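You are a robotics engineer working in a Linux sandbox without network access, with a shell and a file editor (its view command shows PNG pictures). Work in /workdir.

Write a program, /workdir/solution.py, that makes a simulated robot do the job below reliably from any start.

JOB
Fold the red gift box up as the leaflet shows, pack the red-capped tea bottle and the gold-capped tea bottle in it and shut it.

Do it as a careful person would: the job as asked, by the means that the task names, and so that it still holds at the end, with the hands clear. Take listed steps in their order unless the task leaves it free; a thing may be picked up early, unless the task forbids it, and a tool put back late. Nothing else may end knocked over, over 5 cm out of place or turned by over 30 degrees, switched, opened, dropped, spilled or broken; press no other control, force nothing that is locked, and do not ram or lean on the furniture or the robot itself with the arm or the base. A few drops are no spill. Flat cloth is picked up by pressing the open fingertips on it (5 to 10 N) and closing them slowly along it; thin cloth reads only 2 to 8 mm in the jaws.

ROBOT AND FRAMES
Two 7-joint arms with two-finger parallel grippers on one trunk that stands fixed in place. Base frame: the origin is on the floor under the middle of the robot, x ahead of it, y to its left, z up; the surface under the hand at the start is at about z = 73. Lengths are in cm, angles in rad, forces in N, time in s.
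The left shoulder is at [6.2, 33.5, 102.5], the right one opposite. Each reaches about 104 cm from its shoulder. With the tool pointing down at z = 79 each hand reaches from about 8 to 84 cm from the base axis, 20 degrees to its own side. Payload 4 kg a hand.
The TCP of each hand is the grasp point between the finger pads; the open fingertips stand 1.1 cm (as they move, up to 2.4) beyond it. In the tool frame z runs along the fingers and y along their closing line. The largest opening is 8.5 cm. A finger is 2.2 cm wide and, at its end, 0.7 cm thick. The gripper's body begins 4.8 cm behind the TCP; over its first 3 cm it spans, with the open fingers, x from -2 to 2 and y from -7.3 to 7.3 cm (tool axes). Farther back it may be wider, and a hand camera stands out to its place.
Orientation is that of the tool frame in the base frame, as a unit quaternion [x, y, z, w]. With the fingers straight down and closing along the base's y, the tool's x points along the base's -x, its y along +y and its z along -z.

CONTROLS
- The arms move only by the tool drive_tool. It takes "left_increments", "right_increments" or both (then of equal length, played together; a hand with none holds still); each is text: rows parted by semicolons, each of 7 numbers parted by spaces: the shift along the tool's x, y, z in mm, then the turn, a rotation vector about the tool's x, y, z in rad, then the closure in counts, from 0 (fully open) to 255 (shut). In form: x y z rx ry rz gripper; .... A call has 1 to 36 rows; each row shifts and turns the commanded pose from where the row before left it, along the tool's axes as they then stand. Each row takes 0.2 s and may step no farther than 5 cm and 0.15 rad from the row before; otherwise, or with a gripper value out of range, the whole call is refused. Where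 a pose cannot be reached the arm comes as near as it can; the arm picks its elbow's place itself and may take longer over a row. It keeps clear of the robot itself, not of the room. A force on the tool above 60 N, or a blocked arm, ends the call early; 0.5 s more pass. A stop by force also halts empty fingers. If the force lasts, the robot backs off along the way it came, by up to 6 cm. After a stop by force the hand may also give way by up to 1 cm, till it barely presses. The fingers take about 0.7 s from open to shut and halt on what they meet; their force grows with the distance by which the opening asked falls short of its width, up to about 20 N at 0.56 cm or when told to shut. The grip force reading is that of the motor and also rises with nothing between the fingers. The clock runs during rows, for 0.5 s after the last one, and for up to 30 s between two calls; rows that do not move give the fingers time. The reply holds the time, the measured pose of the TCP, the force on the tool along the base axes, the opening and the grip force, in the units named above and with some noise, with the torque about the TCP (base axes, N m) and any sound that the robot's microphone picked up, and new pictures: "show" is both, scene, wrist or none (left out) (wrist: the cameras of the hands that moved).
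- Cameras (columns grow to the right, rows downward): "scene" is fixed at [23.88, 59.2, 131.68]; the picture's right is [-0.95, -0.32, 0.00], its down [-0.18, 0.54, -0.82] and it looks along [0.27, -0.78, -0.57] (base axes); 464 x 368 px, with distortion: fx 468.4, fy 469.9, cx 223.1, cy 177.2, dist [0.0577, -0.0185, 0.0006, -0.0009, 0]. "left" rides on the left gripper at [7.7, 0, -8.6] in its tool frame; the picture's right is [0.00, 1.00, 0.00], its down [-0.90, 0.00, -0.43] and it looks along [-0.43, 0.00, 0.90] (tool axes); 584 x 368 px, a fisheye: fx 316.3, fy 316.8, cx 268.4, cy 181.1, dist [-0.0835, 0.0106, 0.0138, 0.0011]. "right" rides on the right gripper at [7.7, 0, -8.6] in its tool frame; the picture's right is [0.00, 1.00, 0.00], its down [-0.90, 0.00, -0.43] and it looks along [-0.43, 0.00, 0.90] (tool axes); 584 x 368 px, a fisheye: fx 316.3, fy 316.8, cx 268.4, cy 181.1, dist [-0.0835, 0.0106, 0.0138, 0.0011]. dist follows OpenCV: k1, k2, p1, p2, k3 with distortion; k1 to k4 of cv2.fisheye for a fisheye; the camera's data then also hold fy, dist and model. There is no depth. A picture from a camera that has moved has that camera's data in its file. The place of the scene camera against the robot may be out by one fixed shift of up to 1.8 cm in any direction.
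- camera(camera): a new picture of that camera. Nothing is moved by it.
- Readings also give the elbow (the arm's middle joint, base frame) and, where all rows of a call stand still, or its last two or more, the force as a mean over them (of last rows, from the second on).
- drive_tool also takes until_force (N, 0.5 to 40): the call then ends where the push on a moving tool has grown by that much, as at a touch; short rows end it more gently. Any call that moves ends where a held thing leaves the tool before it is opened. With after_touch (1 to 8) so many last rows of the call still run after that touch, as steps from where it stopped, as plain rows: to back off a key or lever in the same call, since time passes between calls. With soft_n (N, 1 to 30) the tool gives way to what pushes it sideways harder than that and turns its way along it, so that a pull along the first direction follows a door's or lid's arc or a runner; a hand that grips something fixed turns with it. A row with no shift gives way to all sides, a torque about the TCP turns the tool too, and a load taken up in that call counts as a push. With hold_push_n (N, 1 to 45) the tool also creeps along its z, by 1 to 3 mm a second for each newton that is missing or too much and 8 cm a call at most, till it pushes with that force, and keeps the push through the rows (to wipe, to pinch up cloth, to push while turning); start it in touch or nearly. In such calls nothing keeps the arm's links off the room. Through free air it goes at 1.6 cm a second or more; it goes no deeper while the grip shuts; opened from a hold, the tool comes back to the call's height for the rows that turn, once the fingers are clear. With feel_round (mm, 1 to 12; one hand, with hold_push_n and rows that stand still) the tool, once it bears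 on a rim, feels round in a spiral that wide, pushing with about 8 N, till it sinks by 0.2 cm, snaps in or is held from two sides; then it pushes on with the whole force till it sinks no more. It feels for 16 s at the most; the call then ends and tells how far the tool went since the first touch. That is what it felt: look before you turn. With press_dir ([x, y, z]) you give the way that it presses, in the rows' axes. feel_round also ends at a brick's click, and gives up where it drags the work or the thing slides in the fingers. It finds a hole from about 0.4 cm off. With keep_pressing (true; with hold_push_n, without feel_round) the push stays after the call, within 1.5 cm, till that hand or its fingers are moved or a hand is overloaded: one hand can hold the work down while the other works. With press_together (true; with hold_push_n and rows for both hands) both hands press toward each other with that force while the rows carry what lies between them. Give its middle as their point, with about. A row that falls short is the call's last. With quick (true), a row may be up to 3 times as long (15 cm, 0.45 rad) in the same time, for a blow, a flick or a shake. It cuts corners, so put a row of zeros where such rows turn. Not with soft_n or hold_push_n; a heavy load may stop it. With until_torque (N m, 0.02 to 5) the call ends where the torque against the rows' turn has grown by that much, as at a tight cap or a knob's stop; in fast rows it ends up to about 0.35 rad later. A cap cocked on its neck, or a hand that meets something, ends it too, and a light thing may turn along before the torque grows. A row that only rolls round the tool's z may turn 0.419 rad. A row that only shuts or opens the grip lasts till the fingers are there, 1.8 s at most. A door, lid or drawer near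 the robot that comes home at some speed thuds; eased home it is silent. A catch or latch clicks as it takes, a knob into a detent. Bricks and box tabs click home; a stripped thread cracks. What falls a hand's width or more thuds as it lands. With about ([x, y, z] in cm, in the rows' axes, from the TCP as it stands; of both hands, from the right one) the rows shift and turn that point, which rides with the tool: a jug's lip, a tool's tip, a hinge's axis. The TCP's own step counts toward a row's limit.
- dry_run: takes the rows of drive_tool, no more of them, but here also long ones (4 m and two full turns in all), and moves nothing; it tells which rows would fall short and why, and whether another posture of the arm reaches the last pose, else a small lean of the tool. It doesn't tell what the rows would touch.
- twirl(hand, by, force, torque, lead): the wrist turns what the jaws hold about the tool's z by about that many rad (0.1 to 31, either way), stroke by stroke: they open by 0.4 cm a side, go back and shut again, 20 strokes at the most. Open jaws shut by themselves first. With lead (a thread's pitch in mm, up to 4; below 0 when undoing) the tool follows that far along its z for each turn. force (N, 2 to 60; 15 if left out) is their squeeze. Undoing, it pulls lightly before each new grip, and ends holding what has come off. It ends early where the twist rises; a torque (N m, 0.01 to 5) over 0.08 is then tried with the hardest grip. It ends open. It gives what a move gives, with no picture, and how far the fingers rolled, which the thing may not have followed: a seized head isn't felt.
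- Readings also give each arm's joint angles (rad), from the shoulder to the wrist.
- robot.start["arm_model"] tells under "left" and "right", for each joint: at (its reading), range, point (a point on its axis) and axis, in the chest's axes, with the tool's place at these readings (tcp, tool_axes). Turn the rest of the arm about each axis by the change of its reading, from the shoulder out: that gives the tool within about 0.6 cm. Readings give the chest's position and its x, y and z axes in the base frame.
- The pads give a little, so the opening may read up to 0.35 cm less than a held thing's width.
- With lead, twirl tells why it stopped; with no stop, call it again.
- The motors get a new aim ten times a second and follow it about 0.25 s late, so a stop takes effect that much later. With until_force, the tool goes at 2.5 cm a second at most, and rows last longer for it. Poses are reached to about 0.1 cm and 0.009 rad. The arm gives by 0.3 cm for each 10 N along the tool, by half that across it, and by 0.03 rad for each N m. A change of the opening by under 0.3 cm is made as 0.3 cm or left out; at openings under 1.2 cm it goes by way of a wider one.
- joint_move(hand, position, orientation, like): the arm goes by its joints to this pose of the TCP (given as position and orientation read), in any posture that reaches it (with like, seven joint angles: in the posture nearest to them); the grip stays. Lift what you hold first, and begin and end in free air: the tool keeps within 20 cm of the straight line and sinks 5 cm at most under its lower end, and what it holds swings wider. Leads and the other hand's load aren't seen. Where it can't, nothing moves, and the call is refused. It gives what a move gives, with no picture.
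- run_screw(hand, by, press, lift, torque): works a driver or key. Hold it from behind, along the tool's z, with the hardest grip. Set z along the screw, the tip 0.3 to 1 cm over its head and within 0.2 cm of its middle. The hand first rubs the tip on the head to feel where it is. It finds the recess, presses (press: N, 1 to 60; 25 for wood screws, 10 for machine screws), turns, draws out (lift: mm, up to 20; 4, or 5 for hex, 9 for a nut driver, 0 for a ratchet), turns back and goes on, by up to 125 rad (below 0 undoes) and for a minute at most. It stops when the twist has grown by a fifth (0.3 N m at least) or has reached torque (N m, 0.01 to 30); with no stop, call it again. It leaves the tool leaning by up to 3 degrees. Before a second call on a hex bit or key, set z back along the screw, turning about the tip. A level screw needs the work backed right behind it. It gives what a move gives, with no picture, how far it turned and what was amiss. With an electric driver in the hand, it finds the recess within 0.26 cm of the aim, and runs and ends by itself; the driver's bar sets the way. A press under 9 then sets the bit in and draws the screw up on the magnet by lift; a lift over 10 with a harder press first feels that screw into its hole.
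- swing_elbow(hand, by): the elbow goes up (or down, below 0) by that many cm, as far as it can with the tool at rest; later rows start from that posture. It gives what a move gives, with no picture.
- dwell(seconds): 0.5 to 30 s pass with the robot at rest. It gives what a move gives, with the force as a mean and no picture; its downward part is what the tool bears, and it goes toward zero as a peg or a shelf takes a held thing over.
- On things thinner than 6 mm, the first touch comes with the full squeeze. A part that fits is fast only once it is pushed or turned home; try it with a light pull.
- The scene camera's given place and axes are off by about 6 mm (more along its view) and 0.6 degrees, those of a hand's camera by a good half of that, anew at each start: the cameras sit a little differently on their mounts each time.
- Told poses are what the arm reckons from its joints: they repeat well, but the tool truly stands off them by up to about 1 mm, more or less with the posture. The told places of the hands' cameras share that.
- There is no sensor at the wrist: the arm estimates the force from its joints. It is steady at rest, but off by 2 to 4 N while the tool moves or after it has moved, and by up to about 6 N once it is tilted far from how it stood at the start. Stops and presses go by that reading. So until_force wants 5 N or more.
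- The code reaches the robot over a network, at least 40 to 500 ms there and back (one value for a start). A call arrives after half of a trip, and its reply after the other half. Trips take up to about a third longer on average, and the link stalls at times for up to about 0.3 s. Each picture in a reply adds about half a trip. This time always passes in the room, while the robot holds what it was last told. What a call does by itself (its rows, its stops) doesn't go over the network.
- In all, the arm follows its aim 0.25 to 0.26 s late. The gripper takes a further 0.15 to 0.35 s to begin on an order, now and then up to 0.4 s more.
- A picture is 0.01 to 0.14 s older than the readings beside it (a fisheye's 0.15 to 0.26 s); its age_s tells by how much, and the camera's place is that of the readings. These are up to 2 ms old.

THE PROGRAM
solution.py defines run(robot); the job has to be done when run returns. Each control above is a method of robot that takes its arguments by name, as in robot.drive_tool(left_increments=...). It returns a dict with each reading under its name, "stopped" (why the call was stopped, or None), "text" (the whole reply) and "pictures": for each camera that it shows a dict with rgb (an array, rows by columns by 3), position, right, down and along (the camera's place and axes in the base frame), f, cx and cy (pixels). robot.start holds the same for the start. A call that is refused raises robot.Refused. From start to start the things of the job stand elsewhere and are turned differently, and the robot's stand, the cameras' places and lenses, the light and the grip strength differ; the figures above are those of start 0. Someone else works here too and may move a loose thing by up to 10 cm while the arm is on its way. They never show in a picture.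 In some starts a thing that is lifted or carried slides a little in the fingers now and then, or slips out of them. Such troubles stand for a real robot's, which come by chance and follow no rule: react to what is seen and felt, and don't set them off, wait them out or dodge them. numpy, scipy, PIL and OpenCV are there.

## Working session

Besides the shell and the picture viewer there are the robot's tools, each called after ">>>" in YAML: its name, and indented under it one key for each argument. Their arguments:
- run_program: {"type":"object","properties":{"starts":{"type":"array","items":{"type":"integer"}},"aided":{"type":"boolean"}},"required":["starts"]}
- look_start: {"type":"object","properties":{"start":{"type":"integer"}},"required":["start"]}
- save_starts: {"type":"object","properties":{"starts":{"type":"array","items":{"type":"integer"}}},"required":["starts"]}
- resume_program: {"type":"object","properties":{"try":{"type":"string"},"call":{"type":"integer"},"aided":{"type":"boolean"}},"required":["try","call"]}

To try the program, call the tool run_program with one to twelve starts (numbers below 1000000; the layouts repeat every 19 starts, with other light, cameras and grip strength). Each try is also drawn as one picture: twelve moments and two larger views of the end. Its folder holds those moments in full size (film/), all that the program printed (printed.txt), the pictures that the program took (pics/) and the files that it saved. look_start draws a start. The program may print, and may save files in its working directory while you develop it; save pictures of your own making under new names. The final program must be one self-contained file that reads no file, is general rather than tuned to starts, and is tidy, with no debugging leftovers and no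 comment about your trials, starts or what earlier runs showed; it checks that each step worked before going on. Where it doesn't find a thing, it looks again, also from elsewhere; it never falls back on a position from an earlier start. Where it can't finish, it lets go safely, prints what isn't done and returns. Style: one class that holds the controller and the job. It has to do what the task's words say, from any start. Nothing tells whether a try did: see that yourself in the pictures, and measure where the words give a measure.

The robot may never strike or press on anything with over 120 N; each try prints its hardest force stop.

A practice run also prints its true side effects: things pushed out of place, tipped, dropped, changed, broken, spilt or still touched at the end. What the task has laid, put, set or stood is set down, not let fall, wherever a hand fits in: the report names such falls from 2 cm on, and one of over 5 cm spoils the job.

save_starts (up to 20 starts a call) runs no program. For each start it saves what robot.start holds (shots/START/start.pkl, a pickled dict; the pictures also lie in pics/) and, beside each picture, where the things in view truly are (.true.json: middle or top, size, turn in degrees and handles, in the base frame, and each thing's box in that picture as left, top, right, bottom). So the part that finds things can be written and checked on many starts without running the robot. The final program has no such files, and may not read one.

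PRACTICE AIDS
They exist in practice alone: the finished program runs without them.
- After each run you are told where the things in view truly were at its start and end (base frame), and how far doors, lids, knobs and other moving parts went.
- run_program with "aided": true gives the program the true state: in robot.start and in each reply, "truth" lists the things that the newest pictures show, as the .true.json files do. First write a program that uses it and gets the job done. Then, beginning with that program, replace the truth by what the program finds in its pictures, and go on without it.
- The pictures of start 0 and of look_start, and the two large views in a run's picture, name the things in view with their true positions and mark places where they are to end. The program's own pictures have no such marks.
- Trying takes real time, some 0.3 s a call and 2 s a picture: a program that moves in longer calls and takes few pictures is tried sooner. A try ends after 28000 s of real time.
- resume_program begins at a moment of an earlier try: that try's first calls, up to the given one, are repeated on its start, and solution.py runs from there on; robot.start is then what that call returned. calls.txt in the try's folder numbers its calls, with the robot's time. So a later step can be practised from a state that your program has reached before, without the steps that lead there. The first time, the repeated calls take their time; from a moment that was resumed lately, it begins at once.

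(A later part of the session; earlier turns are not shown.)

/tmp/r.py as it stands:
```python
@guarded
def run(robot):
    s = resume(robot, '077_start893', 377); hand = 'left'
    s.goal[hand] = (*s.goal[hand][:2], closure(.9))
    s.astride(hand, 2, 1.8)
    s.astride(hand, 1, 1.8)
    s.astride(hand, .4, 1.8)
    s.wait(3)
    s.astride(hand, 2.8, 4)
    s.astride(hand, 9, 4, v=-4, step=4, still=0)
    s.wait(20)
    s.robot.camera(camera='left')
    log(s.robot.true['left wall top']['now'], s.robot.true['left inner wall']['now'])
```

```bash
cd /workdir && cat src/d_fold.py
```

```text
    # ------------------------------------------------------------------ creasing the blank

    def hold(self, hand, spot, turn, opening, pull=0):
        """Press the card onto the table, pulling along v against a push; returns the keys that lift the hand off."""
        tip = np.array([*spot, BOARD + depth(turn, -Z, opening)])
        down, pulling = self.key(tip, turn, opening), self.key(tip + pull * Y, turn, opening)
        self.move(hand, raised(down, 12), raised(down, 1.5), still=1)
        self.move(hand, raised(down, -1), raised(pulling, -1.8), step=.6, still=1)
        return raised(down, 2), raised(down, 14)

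    def prise(self, hand, pivot, axis, edge, turn, top=55, preload=1.3):
        """Raise a flat flap by pushing on its free edge with the shut fingers and carrying it along its arc."""
        inward = np.cross(axis, Z)

        def at(angle, push, height=0.):
            return self.key(swing(pivot, axis, angle, [*edge, 0])[0] + inward * (push - 1.1) + Z * height, turn)

        first = np.degrees(.4 / ((pivot - [*edge, 0]) @ inward))
        self.move(hand, at(0, -1.3, 8), at(0, -1.3, 1), still=1)
        self.move(hand, at(0, -1.2, .3), at(0, -1, -.15), at(0, preload - .3, -.12), step=.5, still=2)
        self.move(hand, at(first, preload - .3), step=.3, still=2)      # a small lift first takes the edge off the table
        self.move(hand, at(first, -1), step=1, still=1)
        self.move(hand, at(0, -1, -.15), at(0, preload, -.12), step=.5, still=2)
        for angle in np.linspace(first, top, 7):
            self.move(hand, at(angle, preload), step=.3)

    def crease(self, hand, panel, edge, turn, top, preload=1.3, follow=0, aside=0):
        """Prise a flap up and, aside of the other hand, hold it folded over so far that it springs back to upright."""
        _, pivot, axis, _ = PANELS[panel]
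        inward = np.cross(axis, Z)
        self.prise(hand, pivot, axis, edge, turn, preload=preload)

        def at(angle):
            leaning = rot(axis, -follow * np.clip((angle - 85) / 50, 0, 1)) @ turn
            return self.against(*folded(panel, [angle], [*edge, 0] + 1.4 * inward + aside * X), leaning, .2)

        self.move(hand, *map(at, np.linspace(85, top, 7)), step=.7)
        self.wait(6)
        clear = self.key([*edge, 6] + inward + aside * X, turn)
        self.move(hand, *map(at, np.linspace(top, 80, 5)[1:]), clear, raised(clear, 8), step=2)

    def front_hand(self):
        """The hand on the side where the front wall lies, unless that is too near to its shoulder."""
        hand = 'right' if np.cos(np.radians(self.place[2])) > 0 else 'left'
        edge = self.to_base([5 * SIDE[hand], -15, 0])[:2]
        return hand if np.linalg.norm(edge - SHOULDER[hand]) > 28 else OTHER[hand]

    def clearance(self):
        """Room to spare for a finger to stand on the table before the edge of the front wall."""
        return self.to_base([3.5 * SIDE[self.front_hand()], -15.8, 0])[0] - max(self.near - .6, PLATFORM + .5)

    def drag_blank(self):
        """Press lightly on the blank and drag it ahead, away from the edge of the table."""
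        hand, down = self.front_hand(), self.key([0, -3, BOARD], aim(0), 7)
        ahead = (down[0] + (1 - self.clearance()) * X, *down[1:])
        self.approach({hand: [raised(down, 16)]})
        self.move(hand, raised(down, 1.5), still=1)
        self.move(hand, raised(down, -.5), raised(down, -.5), raised(ahead, -.5), step=.5, still=2)
        self.move(hand, raised(ahead, 2), raised(ahead, 16))

    def fold_front_wall(self):
        hand = self.front_hand()
        side = SIDE[hand]
        holding = rot(Z, 20 * side) @ aim(0, lean(30, 0, -1))
        self.approach({OTHER[hand]: [self.key([2.5 * side, 2, 20], holding, OPEN)],
                       hand: [self.key([13 * side, -16, 22], aim(0))]})
        off = self.hold(OTHER[hand], (2.5 * side, 2), holding, OPEN, pull=-.7)
        self.crease(hand, 'front wall', (3.5 * side, -13.35), aim(0), 136, aside=4 * side)
        self.move(hand, self.key([13 * side, -13, 20], aim(0)))
        self.move(OTHER[hand], *off)

    def slide_box(self, hand, target):
        """Pinch the raised front wall and slide the box to a place, clear of the platform and the leaflet's stand."""
        side, start = SIDE[hand], self.place.copy()
        way = np.array([*(target - start)[:2], wrap(target[2] - start[2])])
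        heading = min((90, -90), key=lambda heading: max(abs(wrap(yaw + 90 + heading - 35 * side))
                                                         for yaw in (start[2], target[2])))

        def at(height, opening, place):
            point = folded('front wall', [82], (5 * side, -6.7 - height, MID))[0]
            return self.key(point, aim(heading, lean(8, 0, 1)), opening, place=place)

        places = [start + share * way for share in np.linspace(0, 1, 13)[1:]]
        corners = outlines(self.folds.values())
        for place in places[:-1]:
            ahead = corners @ rot(Z, place[2])[0]
            place[0] = max(min(place[0], self.far - 3 - ahead.max()), PLATFORM - ahead.min())
        self.approach({hand: [at(16, 4, start)]})
        self.move(hand, at(8, 4, start), at(3, 4, start), still=1)
        self.move(hand, at(3, 0, start))
        if not .05 < self.opening(hand) < 1:
            raise RuntimeError('the front wall is not between the fingers')
        self.move(hand, *[at(3, 0, place) for place in places], step=1.5, turn=.06, still=1)
        self.place = places[-1]
        self.move(hand, at(3, 4, self.place))
        self.move(hand, at(16, 4, self.place))

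    def crease_tuck(self):
        holding = aim(0, lean(30, 0, 1))
        self.approach({'left': [self.key([-14, 30, 14], aim(0))], 'right': [self.key([6, 8, 20], holding, OPEN)]})
        off = self.hold('right', (-2, 18.3), holding, OPEN, pull=.3)
        self.crease('left', 'tuck', (-3.5, 32.5), aim(0), 144, follow=20, aside=-3.5)
        self.drive({'left': [self.key([-16, 26, 18], aim(0))], 'right': off})

    def crease_wing(self, hand):
        side = SIDE[hand]
        turn, holding = aim(-90 * side), aim(-90 * side, lean(25, side, 0))
        self.approach({hand: [self.key([17 * side, 21.5, 16], turn)],
                       OTHER[hand]: [self.key([-9 * side, 18, 16], holding, 7)]})
        off = self.hold(OTHER[hand], (-2 * side, 18.3), holding, 7)
        self.crease(hand, hand + ' wing', (14.1 * side, 21.5), turn, 158, preload=1.1, follow=20)
        self.move(OTHER[hand], *off)

    def fold_back_wall(self):
        """Lift the lid by its tuck until the back wall's crease gives, then push both over from behind."""
        holding, u = aim(0, lean(46, -1, -.25)), -2

        def pinch(angle, opening, back=2.6):
            turn = rot(X, np.interp(angle, [0, 60], [np.clip(self.folds['tuck'] - 90, -7, 12), 45]))
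            tip = folded('back wall', [angle], (u, 26.45, MID))[0] + back * turn[:, 2]
            return self.key(tip, turn @ aim(90), opening)

        def edge(angle):
            return self.key(folded('back wall', [angle], (u, 26.6, 0))[0] + [0, .8, -3], aim(0))

        def face(angle, radius):
            return self.against(*folded('back wall', [angle], (u, 6.7 + radius, 0)), aim(0))

        self.approach({'left': [raised(pinch(0, 4, 8), 4)], 'right': [self.key([18, -1, 18], holding)]})
        self.move('left', pinch(0, 4, 8), pinch(0, 4), still=1)
        self.move('left', pinch(0, 0))
        if not .05 < self.opening('left') < 1:
            raise RuntimeError('the tuck is not between the fingers')
        off = self.hold('right', (14, 0), holding, 0)
        self.move('left', *[pinch(angle, 0) for angle in (5, 10, 15, 20, 25, 32, 39, 46, 53, 60)], step=1.5, still=1)
        self.wait(3)
        self.move('left', *[pinch(angle, 0) for angle in (45, 35, 28)], step=2, still=1)
        self.move('left', pinch(28, 4))
        self.move('left', pinch(28, 4, 12))
        self.move('left', *[self.key([u, v, z], aim(0)) for v, z in ((24, 22), (28, 18), (28, 2))])
        over = [face(105, 17), face(120, 15), face(130, 12), face(136, 9)]
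        self.move('left', *map(edge, (15, 22, 30, 42, 55, 70, 85)), *over, step=1.5)
        self.wait(6)
        self.move('left', *over[2::-1], face(90, 17), edge(70), edge(62), step=2.5)
        self.drive({'left': [self.key([-22, 18, 24], aim(0))], 'right': [off[0], self.key([22, -1, 18], holding)]})

    def fold_ears(self, hand):
        side = SIDE[hand]
        holding = aim(-90 * side, lean(18, side, 0))
        self.approach({hand: [self.key([20 * side, 0, 22], aim(-60 * side, tilt(.3 * side, 0)))],
                       OTHER[hand]: [self.key([-9 * side, -1, 24], holding, 6)]})
        off = self.hold(OTHER[hand], (-3 * side, -.5), holding, 6)
        for wall, end in (('back', 1), ('front', -1)):
            def at(angle, gap=0., height=0.):
                point, normal = folded(f'{hand} {wall} ear', [angle, self.folds[wall + ' wall'] + 2],
                                       (14.1 * side, 9 * end, 0))
                heading, u, v = (np.interp(angle, [0, 90, 155], values)
                                 for values in ((0, 80, 90 + 10 * end), (.35, .65, .85), (.22, .05, -.22)))
                return self.against(point + height * Z, normal, aim(-side * heading, tilt(side * u, end * v)), .1 - gap)

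            if self.folds[f'{hand} {wall} ear'] < 72:
                self.move(hand, at(0, 5, 10), at(0, 4), at(0, 2), still=1)
                self.move(hand, *map(at, [*np.linspace(0, 90, 7), *np.linspace(90, 153, 6)[1:]]), step=.8)
                self.wait(6)
                self.move(hand, *map(at, (136, 119, 102, 85)), at(80, 2), at(80, 4, 9), step=2)
        self.move(OTHER[hand], *off)

    def raise_inner_wall(self, hand):
        side = SIDE[hand]
        turn, holding = aim(-90 * side), aim(90 * side, lean(3, side, 0))
        pivot, axis = np.array([16.6 * side, 0, MID]), -side * Y

        def at(angle):
            leaning = aim(-90 * side, lean(np.interp(angle, [40, 60, 90, 110], [0, 15, 35, 42]), -side, 0))
            return self.against(*swing(pivot, axis, angle, (22.1 * side, 0, 0)), leaning, .2)

        self.approach({hand: [self.key([27 * side, 0, 16], turn)],
                       OTHER[hand]: [self.key([-2 * side, -6, 24], aim(0), 7),
                                     self.key([10 * side, -2, 16], holding, 7)]})
        off = self.hold(OTHER[hand], (11.9 * side, 0), holding, 7)
        self.prise(hand, pivot, axis, (23.55 * side, 0), turn, top=40)
        self.move(hand, *map(at, (60, 75, 90, 100, 112)), step=.7)
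        self.wait(5)
        self.move(hand, at(90), at(60), self.key([26 * side, 0, 5], turn), self.key([28 * side, 0, 16], turn), step=2)
        self.move(OTHER[hand], *off, self.key([0, -6, 24], aim(0), 6))

    def raise_outer_wall(self, hand):
        """Crease the inner wall right over, so that it stays square, and prise the outer wall up by its far edge."""
        side, panel = SIDE[hand], hand + ' outer wall'
        turn, holding = aim(-90 * side), aim(-90 * side, lean(18, side, 0))

        def over(angle):
            pivot = np.array([16.6 * side, 0, MID + .35 * angle / 180])
            return self.against(*swing(pivot, -side * Y, angle, (21.8 * side, 0, 0)),
                                aim(-90 * side, lean(15, -side, 0)), .2)

        def edge(angle, push):
            return self.key(folded(panel, [angle], (16.85 * side, 0, 0))[0] + side * (1.1 - push) * X, turn)

        def face(angle):
            return self.key(folded(panel, [angle], (16.2 * side, 0, 0))[0] + side * .6 * X, turn)

        self.approach({hand: [self.key([28 * side, 0, 16], turn)],
                       OTHER[hand]: [self.key([-9 * side, -2, 24], holding, 6)]})
        off = self.hold(OTHER[hand], (-3.5 * side, 0), holding, 5)
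        self.move(hand, self.key([25 * side, 0, 4], turn), over(50), still=1)
        self.move(hand, *map(over, np.linspace(70, 170, 7)), step=.8)
        self.wait(6)
        self.move(hand, *map(over, (150, 125, 100, 85)), self.key([19.5 * side, 0, 3], turn), step=2)
        self.move(hand, edge(0, -1), edge(0, .9), step=.5, still=2)
        self.move(hand, *[edge(angle, 1) for angle in (8, 16, 24, 32, 42)], step=.4, still=1)
        self.move(hand, *map(face, (52, 60, 68, 74)), step=.5)
        self.wait(5)
        self.move(hand, face(60), edge(45, 0), self.key([21 * side, 0, 5], turn), self.key([25 * side, 0, 9], turn),
                  step=1.5)
        self.drive({OTHER[hand]: off, hand: [self.key([20 * side, -6, 20], aim(0))]})

    # ------------------------------------------------------------------ locking the ends

    def brace_walls(self):
        """Hold the back and front wall upright with the left hand on their ears; returns the keys that take it off."""
        opening, pushing = 6.3, aim(0, tilt(.5, -.25))
        clear = self.key([-18, -2, 20], aim(-90, lean(40, 1, 0)), opening)
        waiting = self.key([6, -14, 16], pushing)

        def at(v, z, roll=10, u=-9.5):
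            turn = rot(X, -roll) @ rot(Z, 5) @ aim(-90, lean(78, 1, 0))
            return self.key([u, v, z], turn, opening, (-1.1, -opening / 2, -2))

        def push(angle):
            return self.against(*folded('front wall', [angle], (-6, -12, 0)), pushing, .2)

        self.approach({'left': [clear], 'right': [waiting]})
        self.move('left', at(5, 11, u=-16), at(6, 8, u=-13), at(6, 7.9), still=1)
        self.move('left', at(6, 6.9), at(4.6, 6.6), at(3.25, 6.1), at(3.25, 5.6), step=.3, still=1)
        self.move('right', self.key([0, -14, 14], pushing), push(50), still=1)
        self.move('right', push(70), push(91), step=.5, still=1)
        self.move('left', at(3.25, 5.1, 0), turn=.04, still=2)
        self.move('right', push(60), waiting)
        self.folds.update({'front wall': 90, 'back wall': 90})
        return raised(self.goal['left'], 4.5), clear

    def fold_lid_back(self):
        """Crease the lid backwards, which takes its wings out of the way of the end walls."""
        def at(angle, gap=0.):
            turn = rot(Z, 22) @ aim(0, lean(np.interp(angle, [0, 95], [58, 15]), 0, 1))
            return self.against(*folded('lid', [-angle, 90], (-1, 19.35, BOARD), Z), turn, .1 - gap)

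        self.move('right', self.key([5, -5, 18], rot(Z, 22) @ aim(0, lean(30, 0, 1))), at(0, 6.5), at(0, 1.5), still=1)
        self.move('right', *map(at, np.linspace(0, 110, 11)), step=.8, until_force=18)
        self.wait(6)
        self.move('right', *map(at, np.linspace(100, 40, 5)), at(40, 5), self.key([14, -6, 20], aim(0, lean(20, 0, 1))),
                  step=2)

    def roll_wall(self, hand):
        """Take the outer and inner wall between the fingers and shut them round the ears."""
        side = SIDE[hand]

        def outer_finger(u, z, angle, opening, back):
            turn = rot(X, 38 * back) @ aim(0, lean(angle, -side, 0))
            return self.key([side * u, .5, z], turn, opening, (0, side * opening / 2, 0))

        def raising(wall, radius, angle, back):
            u, _, z = folded('right outer wall', [wall], (9.62 + radius, 0, 0))[0]
            return outer_finger(u, z, angle, OPEN, back)

        def rolling(bend, radius, z, back):
            top = np.interp(bend, [135, 180], [0, 75])
            point, normal = folded('right inner wall', [bend - top, top, 90], (17.02 + radius, 0, 0))
            span = np.array([9.72 - point[0], (point[2] - z) / np.cos(np.radians(38 * back))])
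            return outer_finger(9.72, z, np.degrees(np.arctan2(span[1], span[0])), np.linalg.norm(span), back)

        self.move(hand, outer_finger(26, 16, 30, OPEN, 0), outer_finger(26, 7, 45, OPEN, 0),
                  outer_finger(19, 3.6, 50, OPEN, 0), raising(45, 5.4, 50, 0), still=1)
        self.move(hand, raising(60, 5.2, 50, .15), raising(75, 5, 48, .3), raising(89, 4.6, 45, .5), step=.7, still=1)
        for stage in ((90, 4.8, 4.6, .7), (105, 4.8, 4.3, .8), (120, 4.6, 4, .9), (135, 4.4, 3.8, 1),
                      (150, 4.2, 3.6, 1), (170, 4, 3.2, 1)):
            self.move(hand, rolling(*stage), step=.5, turn=.08, still=2, until_force=30)
            if closure(self.opening(hand) - 1.2) < self.goal[hand][2] and self.opening(hand) > 4:
                raise RuntimeError('the inner wall is stuck between the fingers')
        self.astride(hand, 3, 0, step=.5)
        self.astride(hand, 2.2, 0)

    def astride(self, hand, z, opening, v=.5, step=.3, still=3):
        """Move with one finger on either side of the doubled end wall."""
        self.move(hand, self.key([9.28 * SIDE[hand], v, z], rot(X, 38) @ aim(0), opening), step=step, still=still)

    def latch_wall(self, hand):
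        """Pinch the doubled wall, press on its top with the palm till both tabs click in, and press them home."""
        self.clicks = 0
        for opening in (.8, .9, .72, .8):
            self.astride(hand, 2, 1.8)
            self.astride(hand, 1.9, opening)
            for z in (1, .4, .1, -.15, -.35, -.55):
                self.astride(hand, z, opening)
                if self.clicks >= 2 or np.linalg.norm(self.force(hand)) > 50:
                    break
            self.wait(3)
            self.astride(hand, 2, opening, step=1, still=1)
            if self.clicks >= 2:
                self.astride(hand, 2, 1.8)
                self.astride(hand, .3, 1.8)
                self.wait(3)
                break
        opening = 4 if self.clicks else OPEN
        self.astride(hand, 2.8, opening)
        self.astride(hand, 9, opening, v=-4, step=4, still=0)
        self.move(hand, self.key([20 * SIDE[hand], -4, 18], aim(0), opening))

    def lock_right_end(self):
        off = self.brace_walls()
        if self.folds['lid'] > -60:
            self.fold_lid_back()
        self.look({'lid': -68}, hands=['right'])
        if self.folds['lid'] > -50:
            raise RuntimeError('the lid does not stay back')
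        self.roll_wall('right')
        self.move('left', off[0], step=1.5)
        self.latch_wall('right')
        self.move('left', off[1])

    def lock_left_end(self):
        down = self.key([9.3, 0, 7], aim(-90, lean(20, -1, 0)))
        self.approach({'right': [raised(down, 10)]})
        self.move('right', raised(down, 1.5), still=1)
        self.move('right', raised(down, -1), step=.6, still=1)
        self.roll_wall('left')
        self.latch_wall('left')
        self.move('right', raised(down, 2), raised(down, 12))

    # ------------------------------------------------------------------ the lid

    def on_lid(self, angle, gap=0.):
        """The right hand's key on the outside of the lid."""
        return self.against(*folded('lid', [angle, 90], (3.5, 24.7, 0)), aim(0, tilt(.25, 0)), -gap)

    def bring_lid_over(self):
        """Hook the lid's edge with the right hand and swing it over the box, which the left hand holds down."""
        def edge(angle, gap=0., back=0.):
            turn = aim(0, tilt(np.interp(angle, [-58, 30], [.5, .25]), np.interp(angle, [-58, -10], [-.2, 0])))
            tip = folded('lid', [angle, 90], (3.5, 26.45, 0))[0] + (.9 + gap) * Y + turn[:, 2] * (2.2 - back)
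            return self.key(tip, turn)

        start = min(self.folds['lid'], 0)
        down = self.key([-9.6, -4.5, 7], aim(90, lean(27, 1, 0)))
        self.approach({'right': [edge(start, 2.5, 10)], 'left': [raised(down, 10)]})
        self.drive({'right': [edge(start, 2)], 'left': [raised(down, 1.5)]}, still=1)
        self.move('left', raised(down, -1), step=.6, still=1)
        self.move('right', *map(edge, np.linspace(start, 0, 7)), *map(self.on_lid, (15, 30, 45)), step=1.5, still=1)
        self.move('left', raised(down, 1.5), self.key([-20, -9, 15], aim(90, lean(20, 1, .5))))
        self.move('right', self.on_lid(52), step=.8)
        self.wait(4)
        self.move('right', *map(self.on_lid, (35, 20, 5)), self.on_lid(5, 2), raised(self.on_lid(5, 2), 8), step=2)

    def shut_lid(self):
        """The right hand brings the lid down while the left steers the tuck inside the front wall."""
        def tuck(angle, gap=0.):
            return self.against(*folded('tuck', [angle, 54, 90], (-4.5, 31.4, 0)), guiding, -gap)

        def guide(v, z):
            return self.against(np.array([-4.5, v, z]), unit([0, -1, .2]), guiding)

        start, first, guiding = min(self.folds['lid'], 50), min(self.folds['tuck'], 95) - 5, aim(90, tilt(-.35, -.55))
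        self.approach({'right': [raised(self.on_lid(start, 2), 7)],
                       'left': [self.key([-18, -9, 15], aim(90, lean(20, 1, .5)))]})
        self.move('right', self.on_lid(start, 2), *map(self.on_lid, np.linspace(start, 56, 5)), step=1.5)
        self.move('left', tuck(first, 3.5), step=2, still=1)
        self.move('left', *map(tuck, np.linspace(first, 105, 6)), guide(-4.9, 9.6), step=.6, still=1)
        unloaded = self.force('right')[2]
        for angle, v, z in ((59, -4.7, 9.4), (62, -4.7, 9.1), (65, -4.8, 8.9), (68, -5.2, 8.8), (71, -5.6, 8.8)):
            self.drive({'right': [self.on_lid(angle)], 'left': [guide(v, z)]}, step=.4, still=1)
            if self.force('right')[2] > unloaded + 10:
                self.move('right', self.on_lid(45), step=1)
                self.move('left', guide(-12, 11), step=1.5)
                raise RuntimeError('the tuck stands on the front wall')
        self.move('left', guide(-9, 9.5), guide(-12, 16), self.key([-22, -10, 26], aim(45)))
        self.move('right', *map(self.on_lid, (76, 81, 85)), step=.4, still=2, until_force=18)
        if self.readings['stopped']:
            raise RuntimeError('something keeps the lid from going down')
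        self.move('right', *map(self.on_lid, (88, 90, 92, 94)), step=.4, still=2, until_force=25)
        self.wait(5)
        self.move('right', self.on_lid(90, 2), self.on_lid(90, 14), step=1)
```

```bash
cd /workdir && cat src/f_job.py src/z_dev.py src/r.py dev/mk.sh dev/sub.py
```

```text
    # ------------------------------------------------------------------ the job

    def attempt(self, what, step, look, done, tries=7):
        """Do a step and look, till it is seen to have worked."""
        for _ in range(tries):
            if done():
                return
            try:
                step()
            except RuntimeError as trouble:
                print(f'While trying to {what}: {trouble}.')
                self.withdraw()
            look()
        if not done():
            raise RuntimeError(f'could not {what}')

    def fold(self, what, step, angles, slack=16, along=()):
        """Attempt a step that has to bring hinges to these angles, less the slack; others move along with them."""
        self.attempt(what, step, lambda: self.look({**angles, **dict(along)}),
                     lambda: all(self.folds[name] > angle - slack for name, angle in angles.items()))

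    def shift(self, hand, x, y):
        target = np.array([x, y, -90.])
        self.attempt('slide the box into place', lambda: self.slide_box(hand(), target), self.look,
                     lambda: np.linalg.norm((self.place - target)[:2]) < 2 and abs(wrap(self.place[2] + 90)) < 4)

    def park(self, name):
        spot = self.parking_spot(name)
        self.attempt(f'put the {name}-capped bottle aside',
                     lambda: self.stand_up(name) if self.lying(name) else self.carry(name, spot),
                     lambda: self.seek_bottle(name),
                     lambda: np.linalg.norm(self.bottles[name][:2] - spot) < 3 and not self.lying(name))

    def clear_table(self):
        for name in list(self.bottles):
            self.park(name)
        self.look()

    def form_box(self):
        self.attempt('draw the blank onto the table', self.drag_blank, self.look, lambda: self.clearance() > 0)
        self.fold('fold the front wall up', self.fold_front_wall, {'front wall': 74})
        self.shift(self.front_hand, min(38, self.far - 40), 6)
        self.fold('crease the tuck', self.crease_tuck, {'tuck': 82})
        for hand in SIDE:
            self.fold(f'crease the {hand} wing', lambda: self.crease_wing(hand), {hand + ' wing': 93})
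        self.fold('fold the back wall up', self.fold_back_wall, {'back wall': 69})
        self.shift(lambda: 'right', min(50, self.far - 20), 0)
        for hand in ('right', 'left'):
            self.fold(f'fold the {hand} ears in', lambda: self.fold_ears(hand),
                      {hand + ' back ear': 88, hand + ' front ear': 88})
        for hand, lock in (('right', self.lock_right_end), ('left', self.lock_left_end)):
            self.fold(f'raise the {hand} inner wall', lambda: self.raise_inner_wall(hand), {hand + ' inner wall': 59})
            self.fold(f'raise the {hand} outer wall', lambda: self.raise_outer_wall(hand),
                      {hand + ' outer wall': 42, hand + ' inner wall': 94})
            square = [f'{hand} {name}' for name in LOCKED] + ['front wall', 'back wall']
            self.fold(f'lock the {hand} end', lock, {hand + ' outer wall': 90}, 10,
                      {**dict.fromkeys(square, 90), 'lid': -68})

    def pack(self, name, spot, v):
        """Bring a bottle beside the box, lift it in with a fresh grip, stand it at a spot and lay it down at v."""
        def step():
            bottle = self.bottles[name]
            inside, beside = self.to_base([[*spot, 0], [15 * SIDE[self.bottle_hand(name)], spot[1] - 1, 0]])[:, :2]
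            if self.lying(name):
                self.stand_up(name)
            elif np.linalg.norm(bottle[:2] - inside) < 1.2:
                self.lay_down(name, v)
            elif self.in_box(bottle):
                self.carry(name, inside)
            elif np.linalg.norm(bottle[:2] - beside) < 4:
                self.carry(name, inside, HIGH)
            else:
                self.carry(name, beside)

        def look():
            if not self.find_bottle(name, self.look(), self.place, 20):
                self.seek_bottle(name)
                self.look()

        self.attempt(f'pack the {name}-capped bottle', step, look,
                     lambda: self.lying(name) and self.in_box(self.bottles[name]), tries=12)

    def pack_bottles(self):
        self.pack('red', (5, .5), 3)
        free = -np.sign(self.to_box(self.bottles['red'])[1])
        self.pack('gold', (5, 3.2 * free), 2.7 * free)

    def shut_box(self):
        self.fold('bring the lid over', self.bring_lid_over, {'lid': 8}, along={'tuck': self.folds['tuck']})
        self.fold('shut the lid', self.shut_lid, {'lid': 91}, 7, {'tuck': 88})

    def run(self):
        stages = {'find the things': self.survey, 'make room': self.clear_table, 'fold the box up': self.form_box,
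                  'pack the bottles': self.pack_bottles, 'shut the box': self.shut_box}
        for what, stage in list(stages.items()):
            try:
                stage()
            except RuntimeError as trouble:
                self.withdraw()
                print(f'Stopped: {trouble}. Not done: {", ".join(stages)}.')
                return
            del stages[what]
        print('The box is folded up, packed with both bottles and shut.')


def run(robot):
    GiftBoxPacker(robot).run()


import sys, pickle, traceback
np.set_printoptions(precision=2, suppress=True, linewidth=200)
SHORT = {'red gift box ': '', 'lid wing': 'wing', ' flap': ''}
ABBR = {'left ': 'L', 'right ': 'R', 'front ': 'f', 'back ': 'b', 'outer wall': 'out', 'inner wall': 'in', 'wall top': 'top'}
def log(*a):
    with open('log.txt', 'a') as f: _print(*a, file=f)
def abbr(n):
    for a, b in ABBR.items(): n = n.replace(a, b)
    return n
class Tap:
    """logs each call"""
    def __init__(s, robot): s.r = robot; s.start = robot.start; s.Refused = robot.Refused; s.n = 0; s.job = None; s.seen = {}; s.true = {}; s.take(robot.start)
    def take(s, r):
        for t in r.get('truth') or []:
            n = t['name']
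            for a, b in SHORT.items(): n = n.replace(a, b)
            s.true[n] = t
    def changes(s):
        out = []
        for n, t in s.true.items():
            if 'now' in t and n in PANELS:
                if abs(t['now'] - s.seen.get(n, 0)) > 1.4: out.append('%s=%.0f' % (abbr(n), t['now'])); s.seen[n] = t['now']
            elif n == 'red gift box' or n.endswith('tea bottle'):
                x = np.array([*t['centre'], t['yaw'] / 5 if 'box' in n else 0, t['tilt'] / 5])
                if np.abs(x - s.seen.get(n, 0)).max() > .15:
                    out.append('%s@%.1f,%.1f,%s%s' % ('' if 'box' in n else n[:3], *t['centre'][:2], '%.0f' % t['yaw'] if 'box' in n else '%.1f' % t['centre'][2], ' t%.0f' % t['tilt'] if t['tilt'] > .5 else '')); s.seen[n] = x
        return ' '.join(sorted(out))
    def call(s, name, **kw):
        where = [f for f in traceback.extract_stack()[:-2] if f.name not in ('play', 'drive', 'move', '<lambda>', 'astride', 'wait', 'note', 'grip')][-1]
        try: r = getattr(s.r, name)(**kw)
        except s.r.Refused as e: log('   ! refused', name, e); raise
        s.n += 1; s.take(r); s.clock = r.get('clock', getattr(s, 'clock', 0)); j = s.job; B = rot(Z, j.place[2]); parts = []
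        for h in SIDE:
            if h + '_increments' in kw or kw.get('hand') == h:
                R = Rotation.from_quat(r[h + '_orientation']).as_matrix(); o = r[h + '_opening']
                tip = B.T @ (np.array(r[h + '_position']) + R[:, 2] * overhang(o) - j.to_base([0, 0, 0])); q = np.array(r[h + '_joint angles'])
                lim = np.array([3.05, 2.2, 3.05, 2.53, 3.05, 2.04, 3.05]) - np.abs(q)
                parts.append('%s(%.1f %.1f %.1f) F(%.0f %.0f %.0f)%s%s%s' % (h[0].upper(), *tip, *B.T @ r[h + '_contact_force'], ' o%.2f' % o if .1 < o < 8.3 else '', ' J%d=%.2f' % (lim.argmin() + 1, q[lim.argmin()]) if lim.min() < .2 else '', ' elb%.0f' % r[h + '_elbow'][2] if r[h + '_elbow'][2] < 100 else ''))
        log('[%d %.0fs] %s:%d' % (s.n, r.get('clock', s.clock), where.name, where.lineno), *parts, '|', s.changes())
        for l in r['text'].split('\n'):
            if l.strip() and not l.startswith(('left_', 'right_', 'clock', 'chest', 'left joints allow', 'right joints allow', 'stops so far', 'hardest press')): log('   !', l[:250])
        return r
    def drive_tool(s, **kw): return s.call('drive_tool', **kw)
    def joint_move(s, **kw): return s.call('joint_move', **kw)
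    def dwell(s, **kw): return s.call('dwell', **kw)
    def camera(s, **kw): return s.call('camera', **kw)
    def swing_elbow(s, **kw): return s.call('swing_elbow', **kw)
class Dev(GiftBoxPacker):
    def __init__(s, robot):
        super().__init__(Tap(robot)); s.robot.job = s; s.records = []
    def record(s, kind, **kw):
        s.records.append(dict(kind=kind, n=s.robot.n, hands=list(s.readings['pictures']), true=dict(s.robot.true), place=s.place.copy(), folds=dict(s.folds), mounts=dict(s.mounts), bottles=dict(s.bottles),
                              readings={k: v for k, v in s.readings.items() if k.endswith(('_position', '_orientation', '_opening'))}, **kw))
        with open('records.pkl', 'wb') as f: pickle.dump(s.records, f)
    def truth(s):
        T = s.robot.true
        if 'red gift box' not in T: return s.place, s.folds
        b = T['red gift box']
        return np.array([*b['centre'][:2], b['yaw']], float), {n: T[n]['now'] if n in T and 'now' in T[n] else s.folds[n] for n in PANELS}
    def views(s):
        s.record('views'); return super().views()
    def locate(s, views, expected):
        s.record('look', expected=dict(expected)); super().locate(views, expected); p, f = s.truth(); e = s.place - p
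        log('    V box %.1f,%.1f,%.1f err %.2f %.2f %.1f agree %.2f' % (*s.place, e[0], e[1], wrap(e[2]), s.agreement(views)), *['%s=%.0f(%.0f)' % (abbr(n), s.folds[n], f[n]) for n in PANELS if n in expected and len(expected) < 4 or abs(f[n] - s.folds[n]) > 10 or 'outer' in n and n in expected])
    def check_unmoved(s, views):
        score, state = s.fit_place(views, s.state())
        log('    V hover shift %.2f gain %.3f' % (np.linalg.norm(s.model(state) - s.model(s.state()), axis=1).mean(), score / max(s.match(views, s.state()), 1)))
        super().check_unmoved(views)
    def map_table(s, views):
        super().map_table(views); log('    V table', s.near, s.far, s.mounts)
    def fit_bottle(s, name, views, centre, reach, lying):
        r = super().fit_bottle(name, views, centre, reach, lying); t = s.robot.true.get(name + '-capped tea bottle')
        log('    V bottle', name, '%.2f' % r[0], r[1], t and 'err %.2f' % np.linalg.norm(r[1][:2] - t['centre'][:2])); return r
_print = print
def print(*a): _print(*a); log('PRINT', *a)
def run(robot):
    job = Dev(robot)
    try: job.run()
    except Exception as e: log(traceback.format_exc()); _print('CRASH', repr(e)[:150])
    log('END', job.robot.changes())
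def resume(robot, run=None, n=0):
    s = Dev(robot); s.robot.n = n
    for c in ('scene', 'left', 'right'): s.robot.camera(camera=c)
    s.place, s.folds = s.truth(); s.far = 80; s.near = 30; s.room = np.full(CELLS.shape[:2], 10.)
    if run:
        R = [r for r in pickle.load(open('/workdir/runs/%s/records.pkl' % run, 'rb'))]
        r = next(r for r in R if r['n'] > n); s.mounts, s.bottles, s.place, s.folds = r['mounts'], r['bottles'], r['place'], r['folds']
    for h in SIDE:
        if s.goal[h][2] > 238 and s.opening(h) < .5: s.goal[h] = (*s.goal[h][:2], 255)
    return s
def guarded(f):
    def run(robot):
        try: f(robot)
        except Exception as e: log(traceback.format_exc()); _print('CRASH', repr(e)[:150])
    return run
#!/bin/bash
cd /workdir; cat src/[a-f]_*.py "$@" > solution.py; python3 -m py_compile solution.py && wc -l solution.py
def sub(f,a,b):
    f='/workdir/src/'+f; s=open(f).read(); assert s.count(a)==1,(f,a[:60],s.count(a)); open(f,'w').write(s.replace(a,b))
```

```bash
cd /workdir && cat src/c_see.py src/e_bottle.py
```

```text
    # ------------------------------------------------------------------ pictures

    def views(self):
        """The newest pictures, with maps of what their pixels show; `card` is -1 off the card and 0 where unsure."""
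        views = []
        for hand, picture in self.readings['pictures'].items():
            view = SimpleNamespace(hand=hand, lens=picture, position=np.array(picture['position'], float),
                                   axes=np.array([picture[axis] for axis in ('right', 'down', 'along')], float))
            red, green, blue = cv2.split(cv2.GaussianBlur(np.asarray(picture['rgb'], np.float32), (0, 0), .7) + 1)
            card = (np.maximum(green, blue) < .56 * red) & (red > 35)
            hidden = cv2.dilate((~card & (red < 66)).astype(np.uint8), np.ones((5, 5))) & ~card | self.fingertips(view)
            view.known = 1. - hidden
            view.card, view.redness = view.known * (2. * card - 1), red - 1.35 * green
            view.small = cv2.resize(view.card, None, fx=.5, fy=.5, interpolation=cv2.INTER_AREA)
            middle = self.project(view, CELLS[60:110:2, 50:230:2])
            greener, bluer = (hue - np.median(sample(hue, middle)[sample(view.card, middle) < -.9])
                              for hue in (np.log(green / red), np.log(blue / green)))
            view.colours = {'red': 1. * card, 'tea': ramp(greener, .03, .12) * ramp(bluer, -.03, -.14),
                            'gold': ramp(bluer, -.25, -.4) * ramp(np.abs(greener + .08), .24, .16),
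                            'table': 1. * (np.abs(greener) < .1) * (np.abs(bluer) < .12)}
            view.colours['other'] = (1 - view.colours['table']) * ~card
            views.append(view)
        return views

    def fingertips(self, view):
        """The mask of a camera's own fingertips, which are not black like the rest of the gripper."""
        (position, turn), opening = self.pose(view.hand), self.opening(view.hand)
        corners = grid([-1.3, 1.3], opening / 2 + np.array([-.2, 1.5]), overhang(opening) + np.array([-5, .2]))
        return np.any([self.hull(view, position + corners * [1, side, 1] @ turn.T) for side in (-1, 1)], axis=0)

    def hull(self, view, points):
        """The mask that a convex thing with these corners covers."""
        corners = cv2.convexHull(self.project(view, points.reshape(-1, 3)).astype(np.int32))
        return cv2.fillConvexPoly(np.zeros(np.shape(view.lens['rgb'])[:2], np.uint8), corners, 1)

    def project(self, view, points, mounts=None):
        """The pixels at which a fisheye view shows points of the base frame."""
        mount, lens = (mounts or self.mounts)[view.hand], view.lens
        axes = cv2.Rodrigues(mount[3:])[0] @ view.axes
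        x, y, z = np.moveaxis((points - view.position) @ axes.T + mount[:3], -1, 0)
        radius = np.hypot(x, y) + 1e-9
        angle = np.minimum(np.arctan2(radius, z), 1.4)
        scale = angle * np.polyval([*lens['dist'][::-1], 1], angle ** 2) / radius
        return np.stack([lens['cx'] + lens['f'] * scale * x, lens['cy'] + lens['fy'] * scale * y], axis=-1)

    # ------------------------------------------------------------------ finding the box

    def state(self, angles=()):
        """The box's place and hinge angles in one array, with some of the angles replaced."""
        return np.array([*self.place, *{**self.folds, **dict(angles)}.values()], float)

    def model(self, state):
        return self.to_base(outlines(state[3:]), state[:3])

    def match(self, views, state):
        """How many more pixels of card than of other things the box's silhouette covers."""
        points = self.model(state)
        return sum(4 * view.small[silhouette(self.project(view, points) / 2 - .25, view.small.shape)].sum()
                   for view in views)

    def fit_place(self, views, state):
        return climb(lambda state: self.match(views, state), state, [3, 3, 8] + [0] * len(PANELS), 4)

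    def fit_hinges(self, views, start, names):
        """Scan the named hinges, then adjust them together with the box's place; hidden ones keep their angles."""
        def score(state):
            return self.match(views, state) - 4 * np.abs(state - start)[3:].sum()

        steps = np.array([1, 1, 3] + [8 * (name in names) for name in PANELS])
        state = self.fit_place(views, start)[1]
        for move in np.diag(steps)[3:][steps[3:] > 0]:
            state = max((state + count * move for count in range(-11, 12)), key=score)
        return climb(score, state, steps, 3)

    def find_edges(self, view, state, reach):
        """Which model points lie on the silhouette, their outward normals, and the card's edge along these."""
        pixels = self.project(view, self.model(state))
        along = np.vstack([np.roll(loop, -1, axis=0) - np.roll(loop, 1, axis=0) for loop in np.split(pixels, BREAKS)])
        normals = along[:, ::-1] * [1, -1] / (np.linalg.norm(along, axis=1, keepdims=True) + 1e-9)
        mask = silhouette(pixels, view.card.shape).astype(np.uint8)
        outward = sample(mask, pixels - 2 * normals) - sample(mask, pixels + 2 * normals)
        normals *= np.sign(outward)[:, None]
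        lines = pixels[:, None] + np.linspace(-reach, reach, 21)[:, None] * normals[:, None]
        card, redness = sample(view.card, lines), sample(view.redness, lines)
        inner, outer = redness[:, :1], redness[:, -1:]
        shifts = 2.1 * reach * (ramp(redness, outer, np.maximum(inner, outer + 1)).mean(axis=1) - .5)
        found = (np.abs(outward) > .9) & (card[:, 0] > .9) & (card[:, -1] < -.9)
        return found, normals[found], (pixels + shifts[:, None] * normals)[found]

    def refine(self, views, state, calibrate=False):
        """Fit the silhouette to the card's edges and take that state over; can also correct the cameras' mounts."""
        guess = np.concatenate([state, *self.mounts.values()])
        spread = np.concatenate([[2, 2, 5, 0], np.where(np.abs(state[4:]) > 10, 3., 0),
                                 np.tile(np.repeat([.35, .006], 3), 2) * calibrate])
        scales = np.diag(spread)[spread > 0]

        def unpack(change):
            state, *mounts = np.split(guess + change @ scales, [-12, -6])
            return state, dict(zip(SIDE, mounts))

        def errors(change, edges):
            state, mounts = unpack(change)
            points = self.model(state)
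            return np.concatenate([change] + [
                ((self.project(view, points[found], mounts) - pixels) * normals).sum(axis=1) / .8
                for view, (found, normals, pixels) in zip(views, edges)])

        change = np.zeros(len(scales))
        for reach in (9, 6, 3.5, 3.5):
            edges = [self.find_edges(view, state, reach) for view in views]
            change = least_squares(errors, change, args=(edges,), loss='soft_l1', max_nfev=6).x
            state, self.mounts = unpack(change)
        self.place, self.folds = state[:3], dict(zip(PANELS, state[3:]))

    def agreement(self, views):
        """The share of the box's visible silhouette that lies along an edge of the card."""
        points, on_edge, visible = self.model(self.state()), 0, 1
        for view in views:
            pixels = self.project(view, points)
            rim = distance_transform_edt(silhouette(pixels, view.card.shape))
            on_edge += self.find_edges(view, self.state(), 3.5)[0].sum()
            visible += ((sample(rim, pixels) < 1.5) & (sample(view.known, pixels) > .9)).sum()
        return on_edge / visible

    def locate(self, views, expected):
        """Find the box's place and angles, starting both from the angles expected and from those that it had."""
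        starts = [self.state(expected), self.state()] if expected else [self.state()]
        self.refine(views, max((self.fit_hinges(views, start, expected) for start in starts), key=SCORE)[1])

    def search(self, views):
        """Find the box anywhere before the robot."""
        starts = grid([36, 52], [-12, 12], range(0, 360, 45)).reshape(-1, 3)
        self.refine(views, max((self.fit_place(views, np.array([*place, *self.folds.values()])) for place in starts),
                               key=SCORE)[1])

    def check_unmoved(self, views):
        score, state = self.fit_place(views, self.state())
        shift = np.linalg.norm(self.model(state) - self.model(self.state()), axis=1).mean()
        if shift > .9 and score > 1.012 * self.match(views, self.state()):
            raise RuntimeError('the box has moved')

    # ------------------------------------------------------------------ finding the table and the bottles

    def map_table(self, views):
        """Find the table's near edge, the leaflet's stand, and how much room there is round each cell of the table."""
        pixels = [self.project(view, CELLS) for view in views]
        card = np.array([sample(view.card, seen) for view, seen in zip(views, pixels)])
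        bare = np.array([sample(view.colours['table'] * view.known, seen) for view, seen in zip(views, pixels)])
        x, y = CELLS[:, 0, 0], CELLS[0, :, 1]
        share = bare.sum(axis=0) @ (np.abs(y) < 45) / ((card < -.5).sum(axis=0) @ (np.abs(y) < 45) + 50)
        self.near = x[np.argmax(share > .45)]
        free = cv2.medianBlur((np.maximum(bare, card).max(axis=0) > .5).astype(np.uint8), 5)
        self.far = x[np.argmax((x > self.near + 30) & (free[:, np.abs(y) < 25].mean(axis=1) < .7) | (x == x[-1]))]
        for bottle in self.bottles.values():
            free[np.linalg.norm(CELLS[..., :2] - bottle[:2], axis=-1) < 8] = 1
        self.room = .5 * distance_transform_edt(free)

    def parking_spot(self, name):
        """A free spot for a bottle, to the side of where the box is worked on."""
        wanted = [63, 45 * np.sign(self.bottles[name][1])]
        cost = np.linalg.norm(CELLS[..., :2] - wanted, axis=-1) + 5 * np.maximum(6 - self.room, 0)
        return CELLS.reshape(-1, 3)[cost.argmin(), :2]

    def bottle_scores(self, name, views, poses):
        """How well the colours of cap, tea and body fit a bottle at each of the poses, from 0 to 1."""
        scores = 1.
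        for colour, part, unseen in ((name, CAP, 0), ('tea', TEA, 0), ('other', BODY, .8)):
            points, normals = bottle_points(poses, part)
            hits, weights = 2 * unseen, 2
            for view in views:
                pixels, sight = self.project(view, points), view.position - points
                weight = ramp((sight * normals).sum(axis=-1) / np.linalg.norm(sight, axis=-1), .1, .7)
                weight *= sample(view.known, pixels)
                hits += (weight * sample(view.colours[colour], pixels)).sum(axis=1)
                weights += weight.sum(axis=1)
            scores *= hits / weights
        return scores

    def fit_bottle(self, name, views, centre, reach, lying):
        """The best score and pose of a standing or lying bottle within reach of a centre."""
        for view in views:
            for other in self.bottles.keys() - {name}:
                view.colours['tea'] *= 1 - self.hull(view, bottle_points(self.bottles[other][None], TEA)[0])
        steps, headings = np.arange(-reach, reach + .1, 1.5 if lying else 1), range(0, 360 if lying else 1, 15)
        poses = grid(centre[0] + steps, centre[1] + steps, [90 * lying], headings).reshape(-1, 4)
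        poses = poses[(poses[:, 0] > PLATFORM) & (poses[:, 0] < 90)]
        scores = np.concatenate([self.bottle_scores(name, views, part) for part in np.array_split(poses, 8)])
        fine = np.linspace(-1.2, 1.2, 17)
        poses = poses[scores.argmax()] + grid(fine, fine, [0], 8 * fine[::2] if lying else [0]).reshape(-1, 4)
        scores = self.bottle_scores(name, views, poses)
        return scores.max(), poses[scores >= .97 * scores.max()].mean(axis=0)

    def find_bottle(self, name, views, centre=(55, 0), reach=55):
        """Note the pose of a bottle, if it is seen within reach of a centre; tells whether it was."""
        score, pose = self.fit_bottle(name, views, centre, reach, lying=False)
        if score < .35:
            score, pose = max((score, pose), self.fit_bottle(name, views, centre, reach, lying=True), key=SCORE)
        if score > .2:
            self.bottles[name] = pose
        return score > .2

    # ------------------------------------------------------------------ looking

    def take(self, keys):
        """Pictures from keys high over the table."""
        self.rise(keys)
        self.straighten(keys)
        self.drive({hand: [key] for hand, key in keys.items()}, still=1, show='wrist', exact=False)
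        return self.views()

    def lookouts(self, ahead=6., turn=0, hands=SIDE):
        target = self.to_base([0, ahead, 3])
        eyes = {'left': target + [-8, 24, 40], 'right': target + [2, -24, 40]}
        return {hand: viewpoint(eyes[hand], target, turn * SIDE[hand] - 90) for hand in hands}

    def look(self, expected=(), hands=SIDE):
        """Locate the box; where its outline doesn't fit, search for it and look again, also from another side."""
        loops = np.split(outlines(self.state(expected)[3:]), BREAKS)
        ahead = max([6] + [loop[:, 1].mean() / 2 + 1 for name, loop in zip(PANELS, loops) if name in expected])
        folds = self.folds
        for turn in (0, 0, 120):
            views = self.take(self.lookouts(ahead, turn, hands))
            self.locate(views, expected)
            if self.agreement(views) > .45:
                return views
            self.folds = folds
            self.search(views)
            self.folds = folds
        raise RuntimeError('the box is not found in the shape that it should have')

    def approach(self, paths):
        """Bring hands over the box, and make sure that it is still where it was seen."""
        self.drive(paths, still=1, show='wrist')
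        self.check_unmoved(self.views())

    def watch(self, hand):
        """The same check, by the camera of a hand that waits."""
        self.readings = {**self.readings, 'pictures': self.robot.camera(camera=hand)['pictures']}
        self.check_unmoved(self.views())

    def seek_bottle(self, name):
        for keys in (side_viewpoints(52), self.lookouts(), side_viewpoints(62), side_viewpoints(38),
                     self.lookouts(turn=120)):
            if self.find_bottle(name, self.take(keys)):
                return
        raise RuntimeError(f'the {name}-capped bottle is not found')

    def survey(self):
        """Find the flat blank, correct the cameras by it, and find the bottles and the free room on the table."""
        self.rise({hand: gripping(lifted(key, 33)) for hand, key in self.goal.items()})
        self.straighten(self.lookouts())
        for _ in range(3):
            pairs = [self.take(self.lookouts())]
            self.search(pairs[0])
            pairs += [self.look(), self.take(self.lookouts(turn=120)), self.take(side_viewpoints(52))]
            views = sum(pairs, [])
            self.refine(views, self.state(), calibrate=True)
            if min(map(self.agreement, pairs)) > .45:
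                break
            self.mounts = {hand: np.zeros(6) for hand in SIDE}
        for name in ('gold', 'red'):
            if not self.find_bottle(name, views):
                self.seek_bottle(name)
        self.map_table(views)

    # ------------------------------------------------------------------ the bottles

    def bottle_hand(self, name):
        return 'left' if self.bottles[name][1] > 0 else 'right'

    def lying(self, name):
        return self.bottles[name][2] > 45

    def to_box(self, spot):
        return (spot[:2] - self.place[:2]) @ rot(Z, self.place[2])[:2, :2]

    def in_box(self, spot):
        return np.all(np.abs(self.to_box(spot)) < [8, 5.5])

    def holds(self, hand, width=CAP_WIDTH):
        return abs(self.opening(hand) - width) < .5

    def grip(self, hand, width=CAP_WIDTH):
        self.move(hand, gripping(self.goal[hand]))
        if not self.holds(hand, width):
            self.move(hand, gripping(self.goal[hand], width + 2))
            raise RuntimeError('the bottle is not between the fingers')

    def hover(self, hand, name, key):
        """Look at a bottle from a key over it, and follow it till it is seen twice in the same place."""
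        for _ in range(4):
            before = self.bottles[name]
            self.move(hand, key(), still=1, show='wrist', exact=False)
            if not self.find_bottle(name, self.views(), before, 13) or self.bottles[name][2] != before[2]:
                break
            if np.linalg.norm((self.bottles[name] - before)[:2]) < 1.5:
                return
        raise RuntimeError('the bottle is not as it was seen')

    def carry(self, name, spot, height=LOW):
        """Take a standing bottle by its cap to a spot and set it down by touch, as it may slide in the fingers."""
        hand = self.bottle_hand(name)
        distance = np.linalg.norm(self.bottles[name][:2] - SHOULDER[hand])
        turn = aim(-90, lean(np.clip(1.5 * (distance - 55), 0, 45), 1, 0))

        def over(spot, level, opening=0):
            floor = TABLE + BOARD * self.in_box(spot)
            return np.array([*spot[:2], floor + CAP_HEIGHT + .1 + level]) - .6 * turn[:, 2], turn, closure(opening)

        def bring(start, end):
            """Tells how high over the floor the hand came to rest."""
            self.move(hand, over(start, height), over(end, height), step=2.5, still=1, loaded=True)
            for level, step in ((LOW, .5), (0, .2)):
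                if not self.readings['stopped']:
                    self.move(hand, over(end, level), step=step, still=1, loaded=True, until_force=8)
            return (self.goal[hand][0] - over(end, 0)[0])[2]

        self.hover(hand, name, lambda: over(self.bottles[name], 12, OPEN))
        start = self.bottles[name]
        self.move(hand, over(start, 5, OPEN), over(start, 0, OPEN), still=1)
        self.grip(hand)
        if height > LOW:
            self.watch(OTHER[hand])
        try:
            gap = bring(start, spot)
            if gap > 3:
                raise RuntimeError('something is under the bottle')
        except RuntimeError:
            if self.holds(hand):
                bring(self.goal[hand][0] + .6 * turn[:, 2], start)
            raise
        if gap > height - .4:                                   # it has slid down, and its dragged foot trails behind
            self.move(hand, over(spot + 2.5 * unit(start[:2] - spot), gap), step=.5)
        self.move(hand, gripping(self.goal[hand], 6))
        self.move(hand, raised(self.goal[hand], 9))
        self.bottles[name] = np.array([*spot, 0, 0])

    def lay_down(self, name, v):
        """Tip a bottle that stands in the box over by its cap, till it lies along the box at v."""
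        spot = self.to_box(self.bottles[name])

        def at(angle, opening=0., back=0.):
            late = np.clip((angle - 45) / 45, 0, 1)
            cap = [np.interp(angle, [0, 50, 90], [spot[0], -6.2, BOTTLE_HEIGHT / 2 - CAP_HEIGHT]),
                   spot[1] + late * (v - spot[1]),
                   BOARD + np.interp(angle, [0, 10, 80, 90], [0, .4, .4, 0])
                   + CAP_HEIGHT * np.cos(np.radians(angle)) + BOTTLE_RADIUS * np.sin(np.radians(angle))]
            turn = rot(Y, -angle) @ rot(Z, -15 * np.sign(v) * late) @ np.column_stack([Z, Y, -X])
            return gripping(self.key(cap + turn[:, 2] * (1 - back), turn, CAP_WIDTH), opening)

        self.move('right', raised(at(0, 6, 8), 8), at(0, 6, 8))
        self.watch('left')
        self.move('right', at(0, 6), still=1)
        self.grip('right')
        self.move('right', *map(at, (*np.arange(7.5, 60, 7.5), *range(60, 91, 5))), step=1.2, turn=.1, still=1)
        self.move('right', at(90, 4.6), still=2)
        self.move('right', at(90, 4.6, 5), at(90, 4.6, 14), step=2)

    def stand_up(self, name):
        """Take a lying bottle round its middle, turn it upright in the air and set it down by touch at the side."""
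        hand, spot = self.bottle_hand(name), self.parking_spot(name)

        def over(level, opening=0):
            x, y, _, heading = self.bottles[name]
            turn = aim(heading - 90) @ rot(Y, -12)
            return np.array([x, y, TABLE + BOTTLE_RADIUS + level]), turn, closure(opening)

        def upright(level):
            return np.array([*spot, TABLE + BOTTLE_HEIGHT / 2 + level]), aim(-90, lean(78, 1, 0)), closure(0)

        self.hover(hand, name, lambda: over(14, OPEN))
        self.move(hand, over(0, OPEN), still=1, exact=False)
        self.grip(hand, 2 * BOTTLE_RADIUS)
        self.move(hand, over(10), upright(6), upright(2.5), step=2.5, still=1, exact=False, loaded=True)
        self.move(hand, upright(-2), step=.3, exact=False, loaded=True, until_force=8)
        self.move(hand, gripping(self.goal[hand], OPEN))
        self.move(hand, raised(self.goal[hand], 14))
```

View /workdir/start0/pics/000_scene.png

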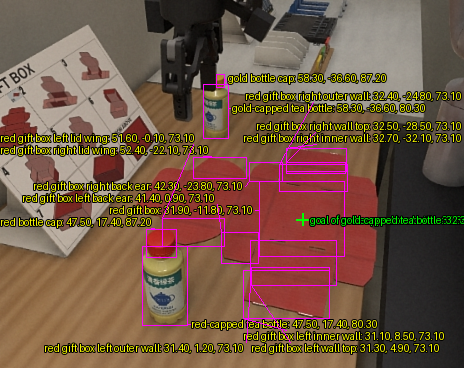

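```bash
cd /workdir && ls; ls runs | tail -30; ls runs/077_start893; ls *.png dev 2>/dev/null | head -60
```

```text
__pycache__
dev
pics
runs
shots
solution.py
src
start0
071_start104
071_start593
071_start7
071_start713
072_start104
073_start104
073_start553
073_start7
073_start713
074_start1
074_start104
074_start14
074_start191
074_start4
074_start7
075_start104
076_start104
077_start753
077_start773
077_start793
077_start813
077_start833
077_start853
077_start873
077_start893
077_start913
077_start935
077_start955
077_start978
078_start893
calls.txt
film
film.png
log.txt
pics
printed.txt
records.pkl
solution.py
dev:
c_see_old.py
cam.py
crease.py
data.py
e1.py
inbox.py
job.py
job_v1.py
kin.py
last.sh
lay.py
lib0.py
mk.sh
mont.py
post.py
prise.py
r.py
sim.py
smoke.py
src_early_flaps
st_back.pkl
sub.py
sum.py
t1.py
t2.py
t3.py
vt.py
z_dev_truth.py
```

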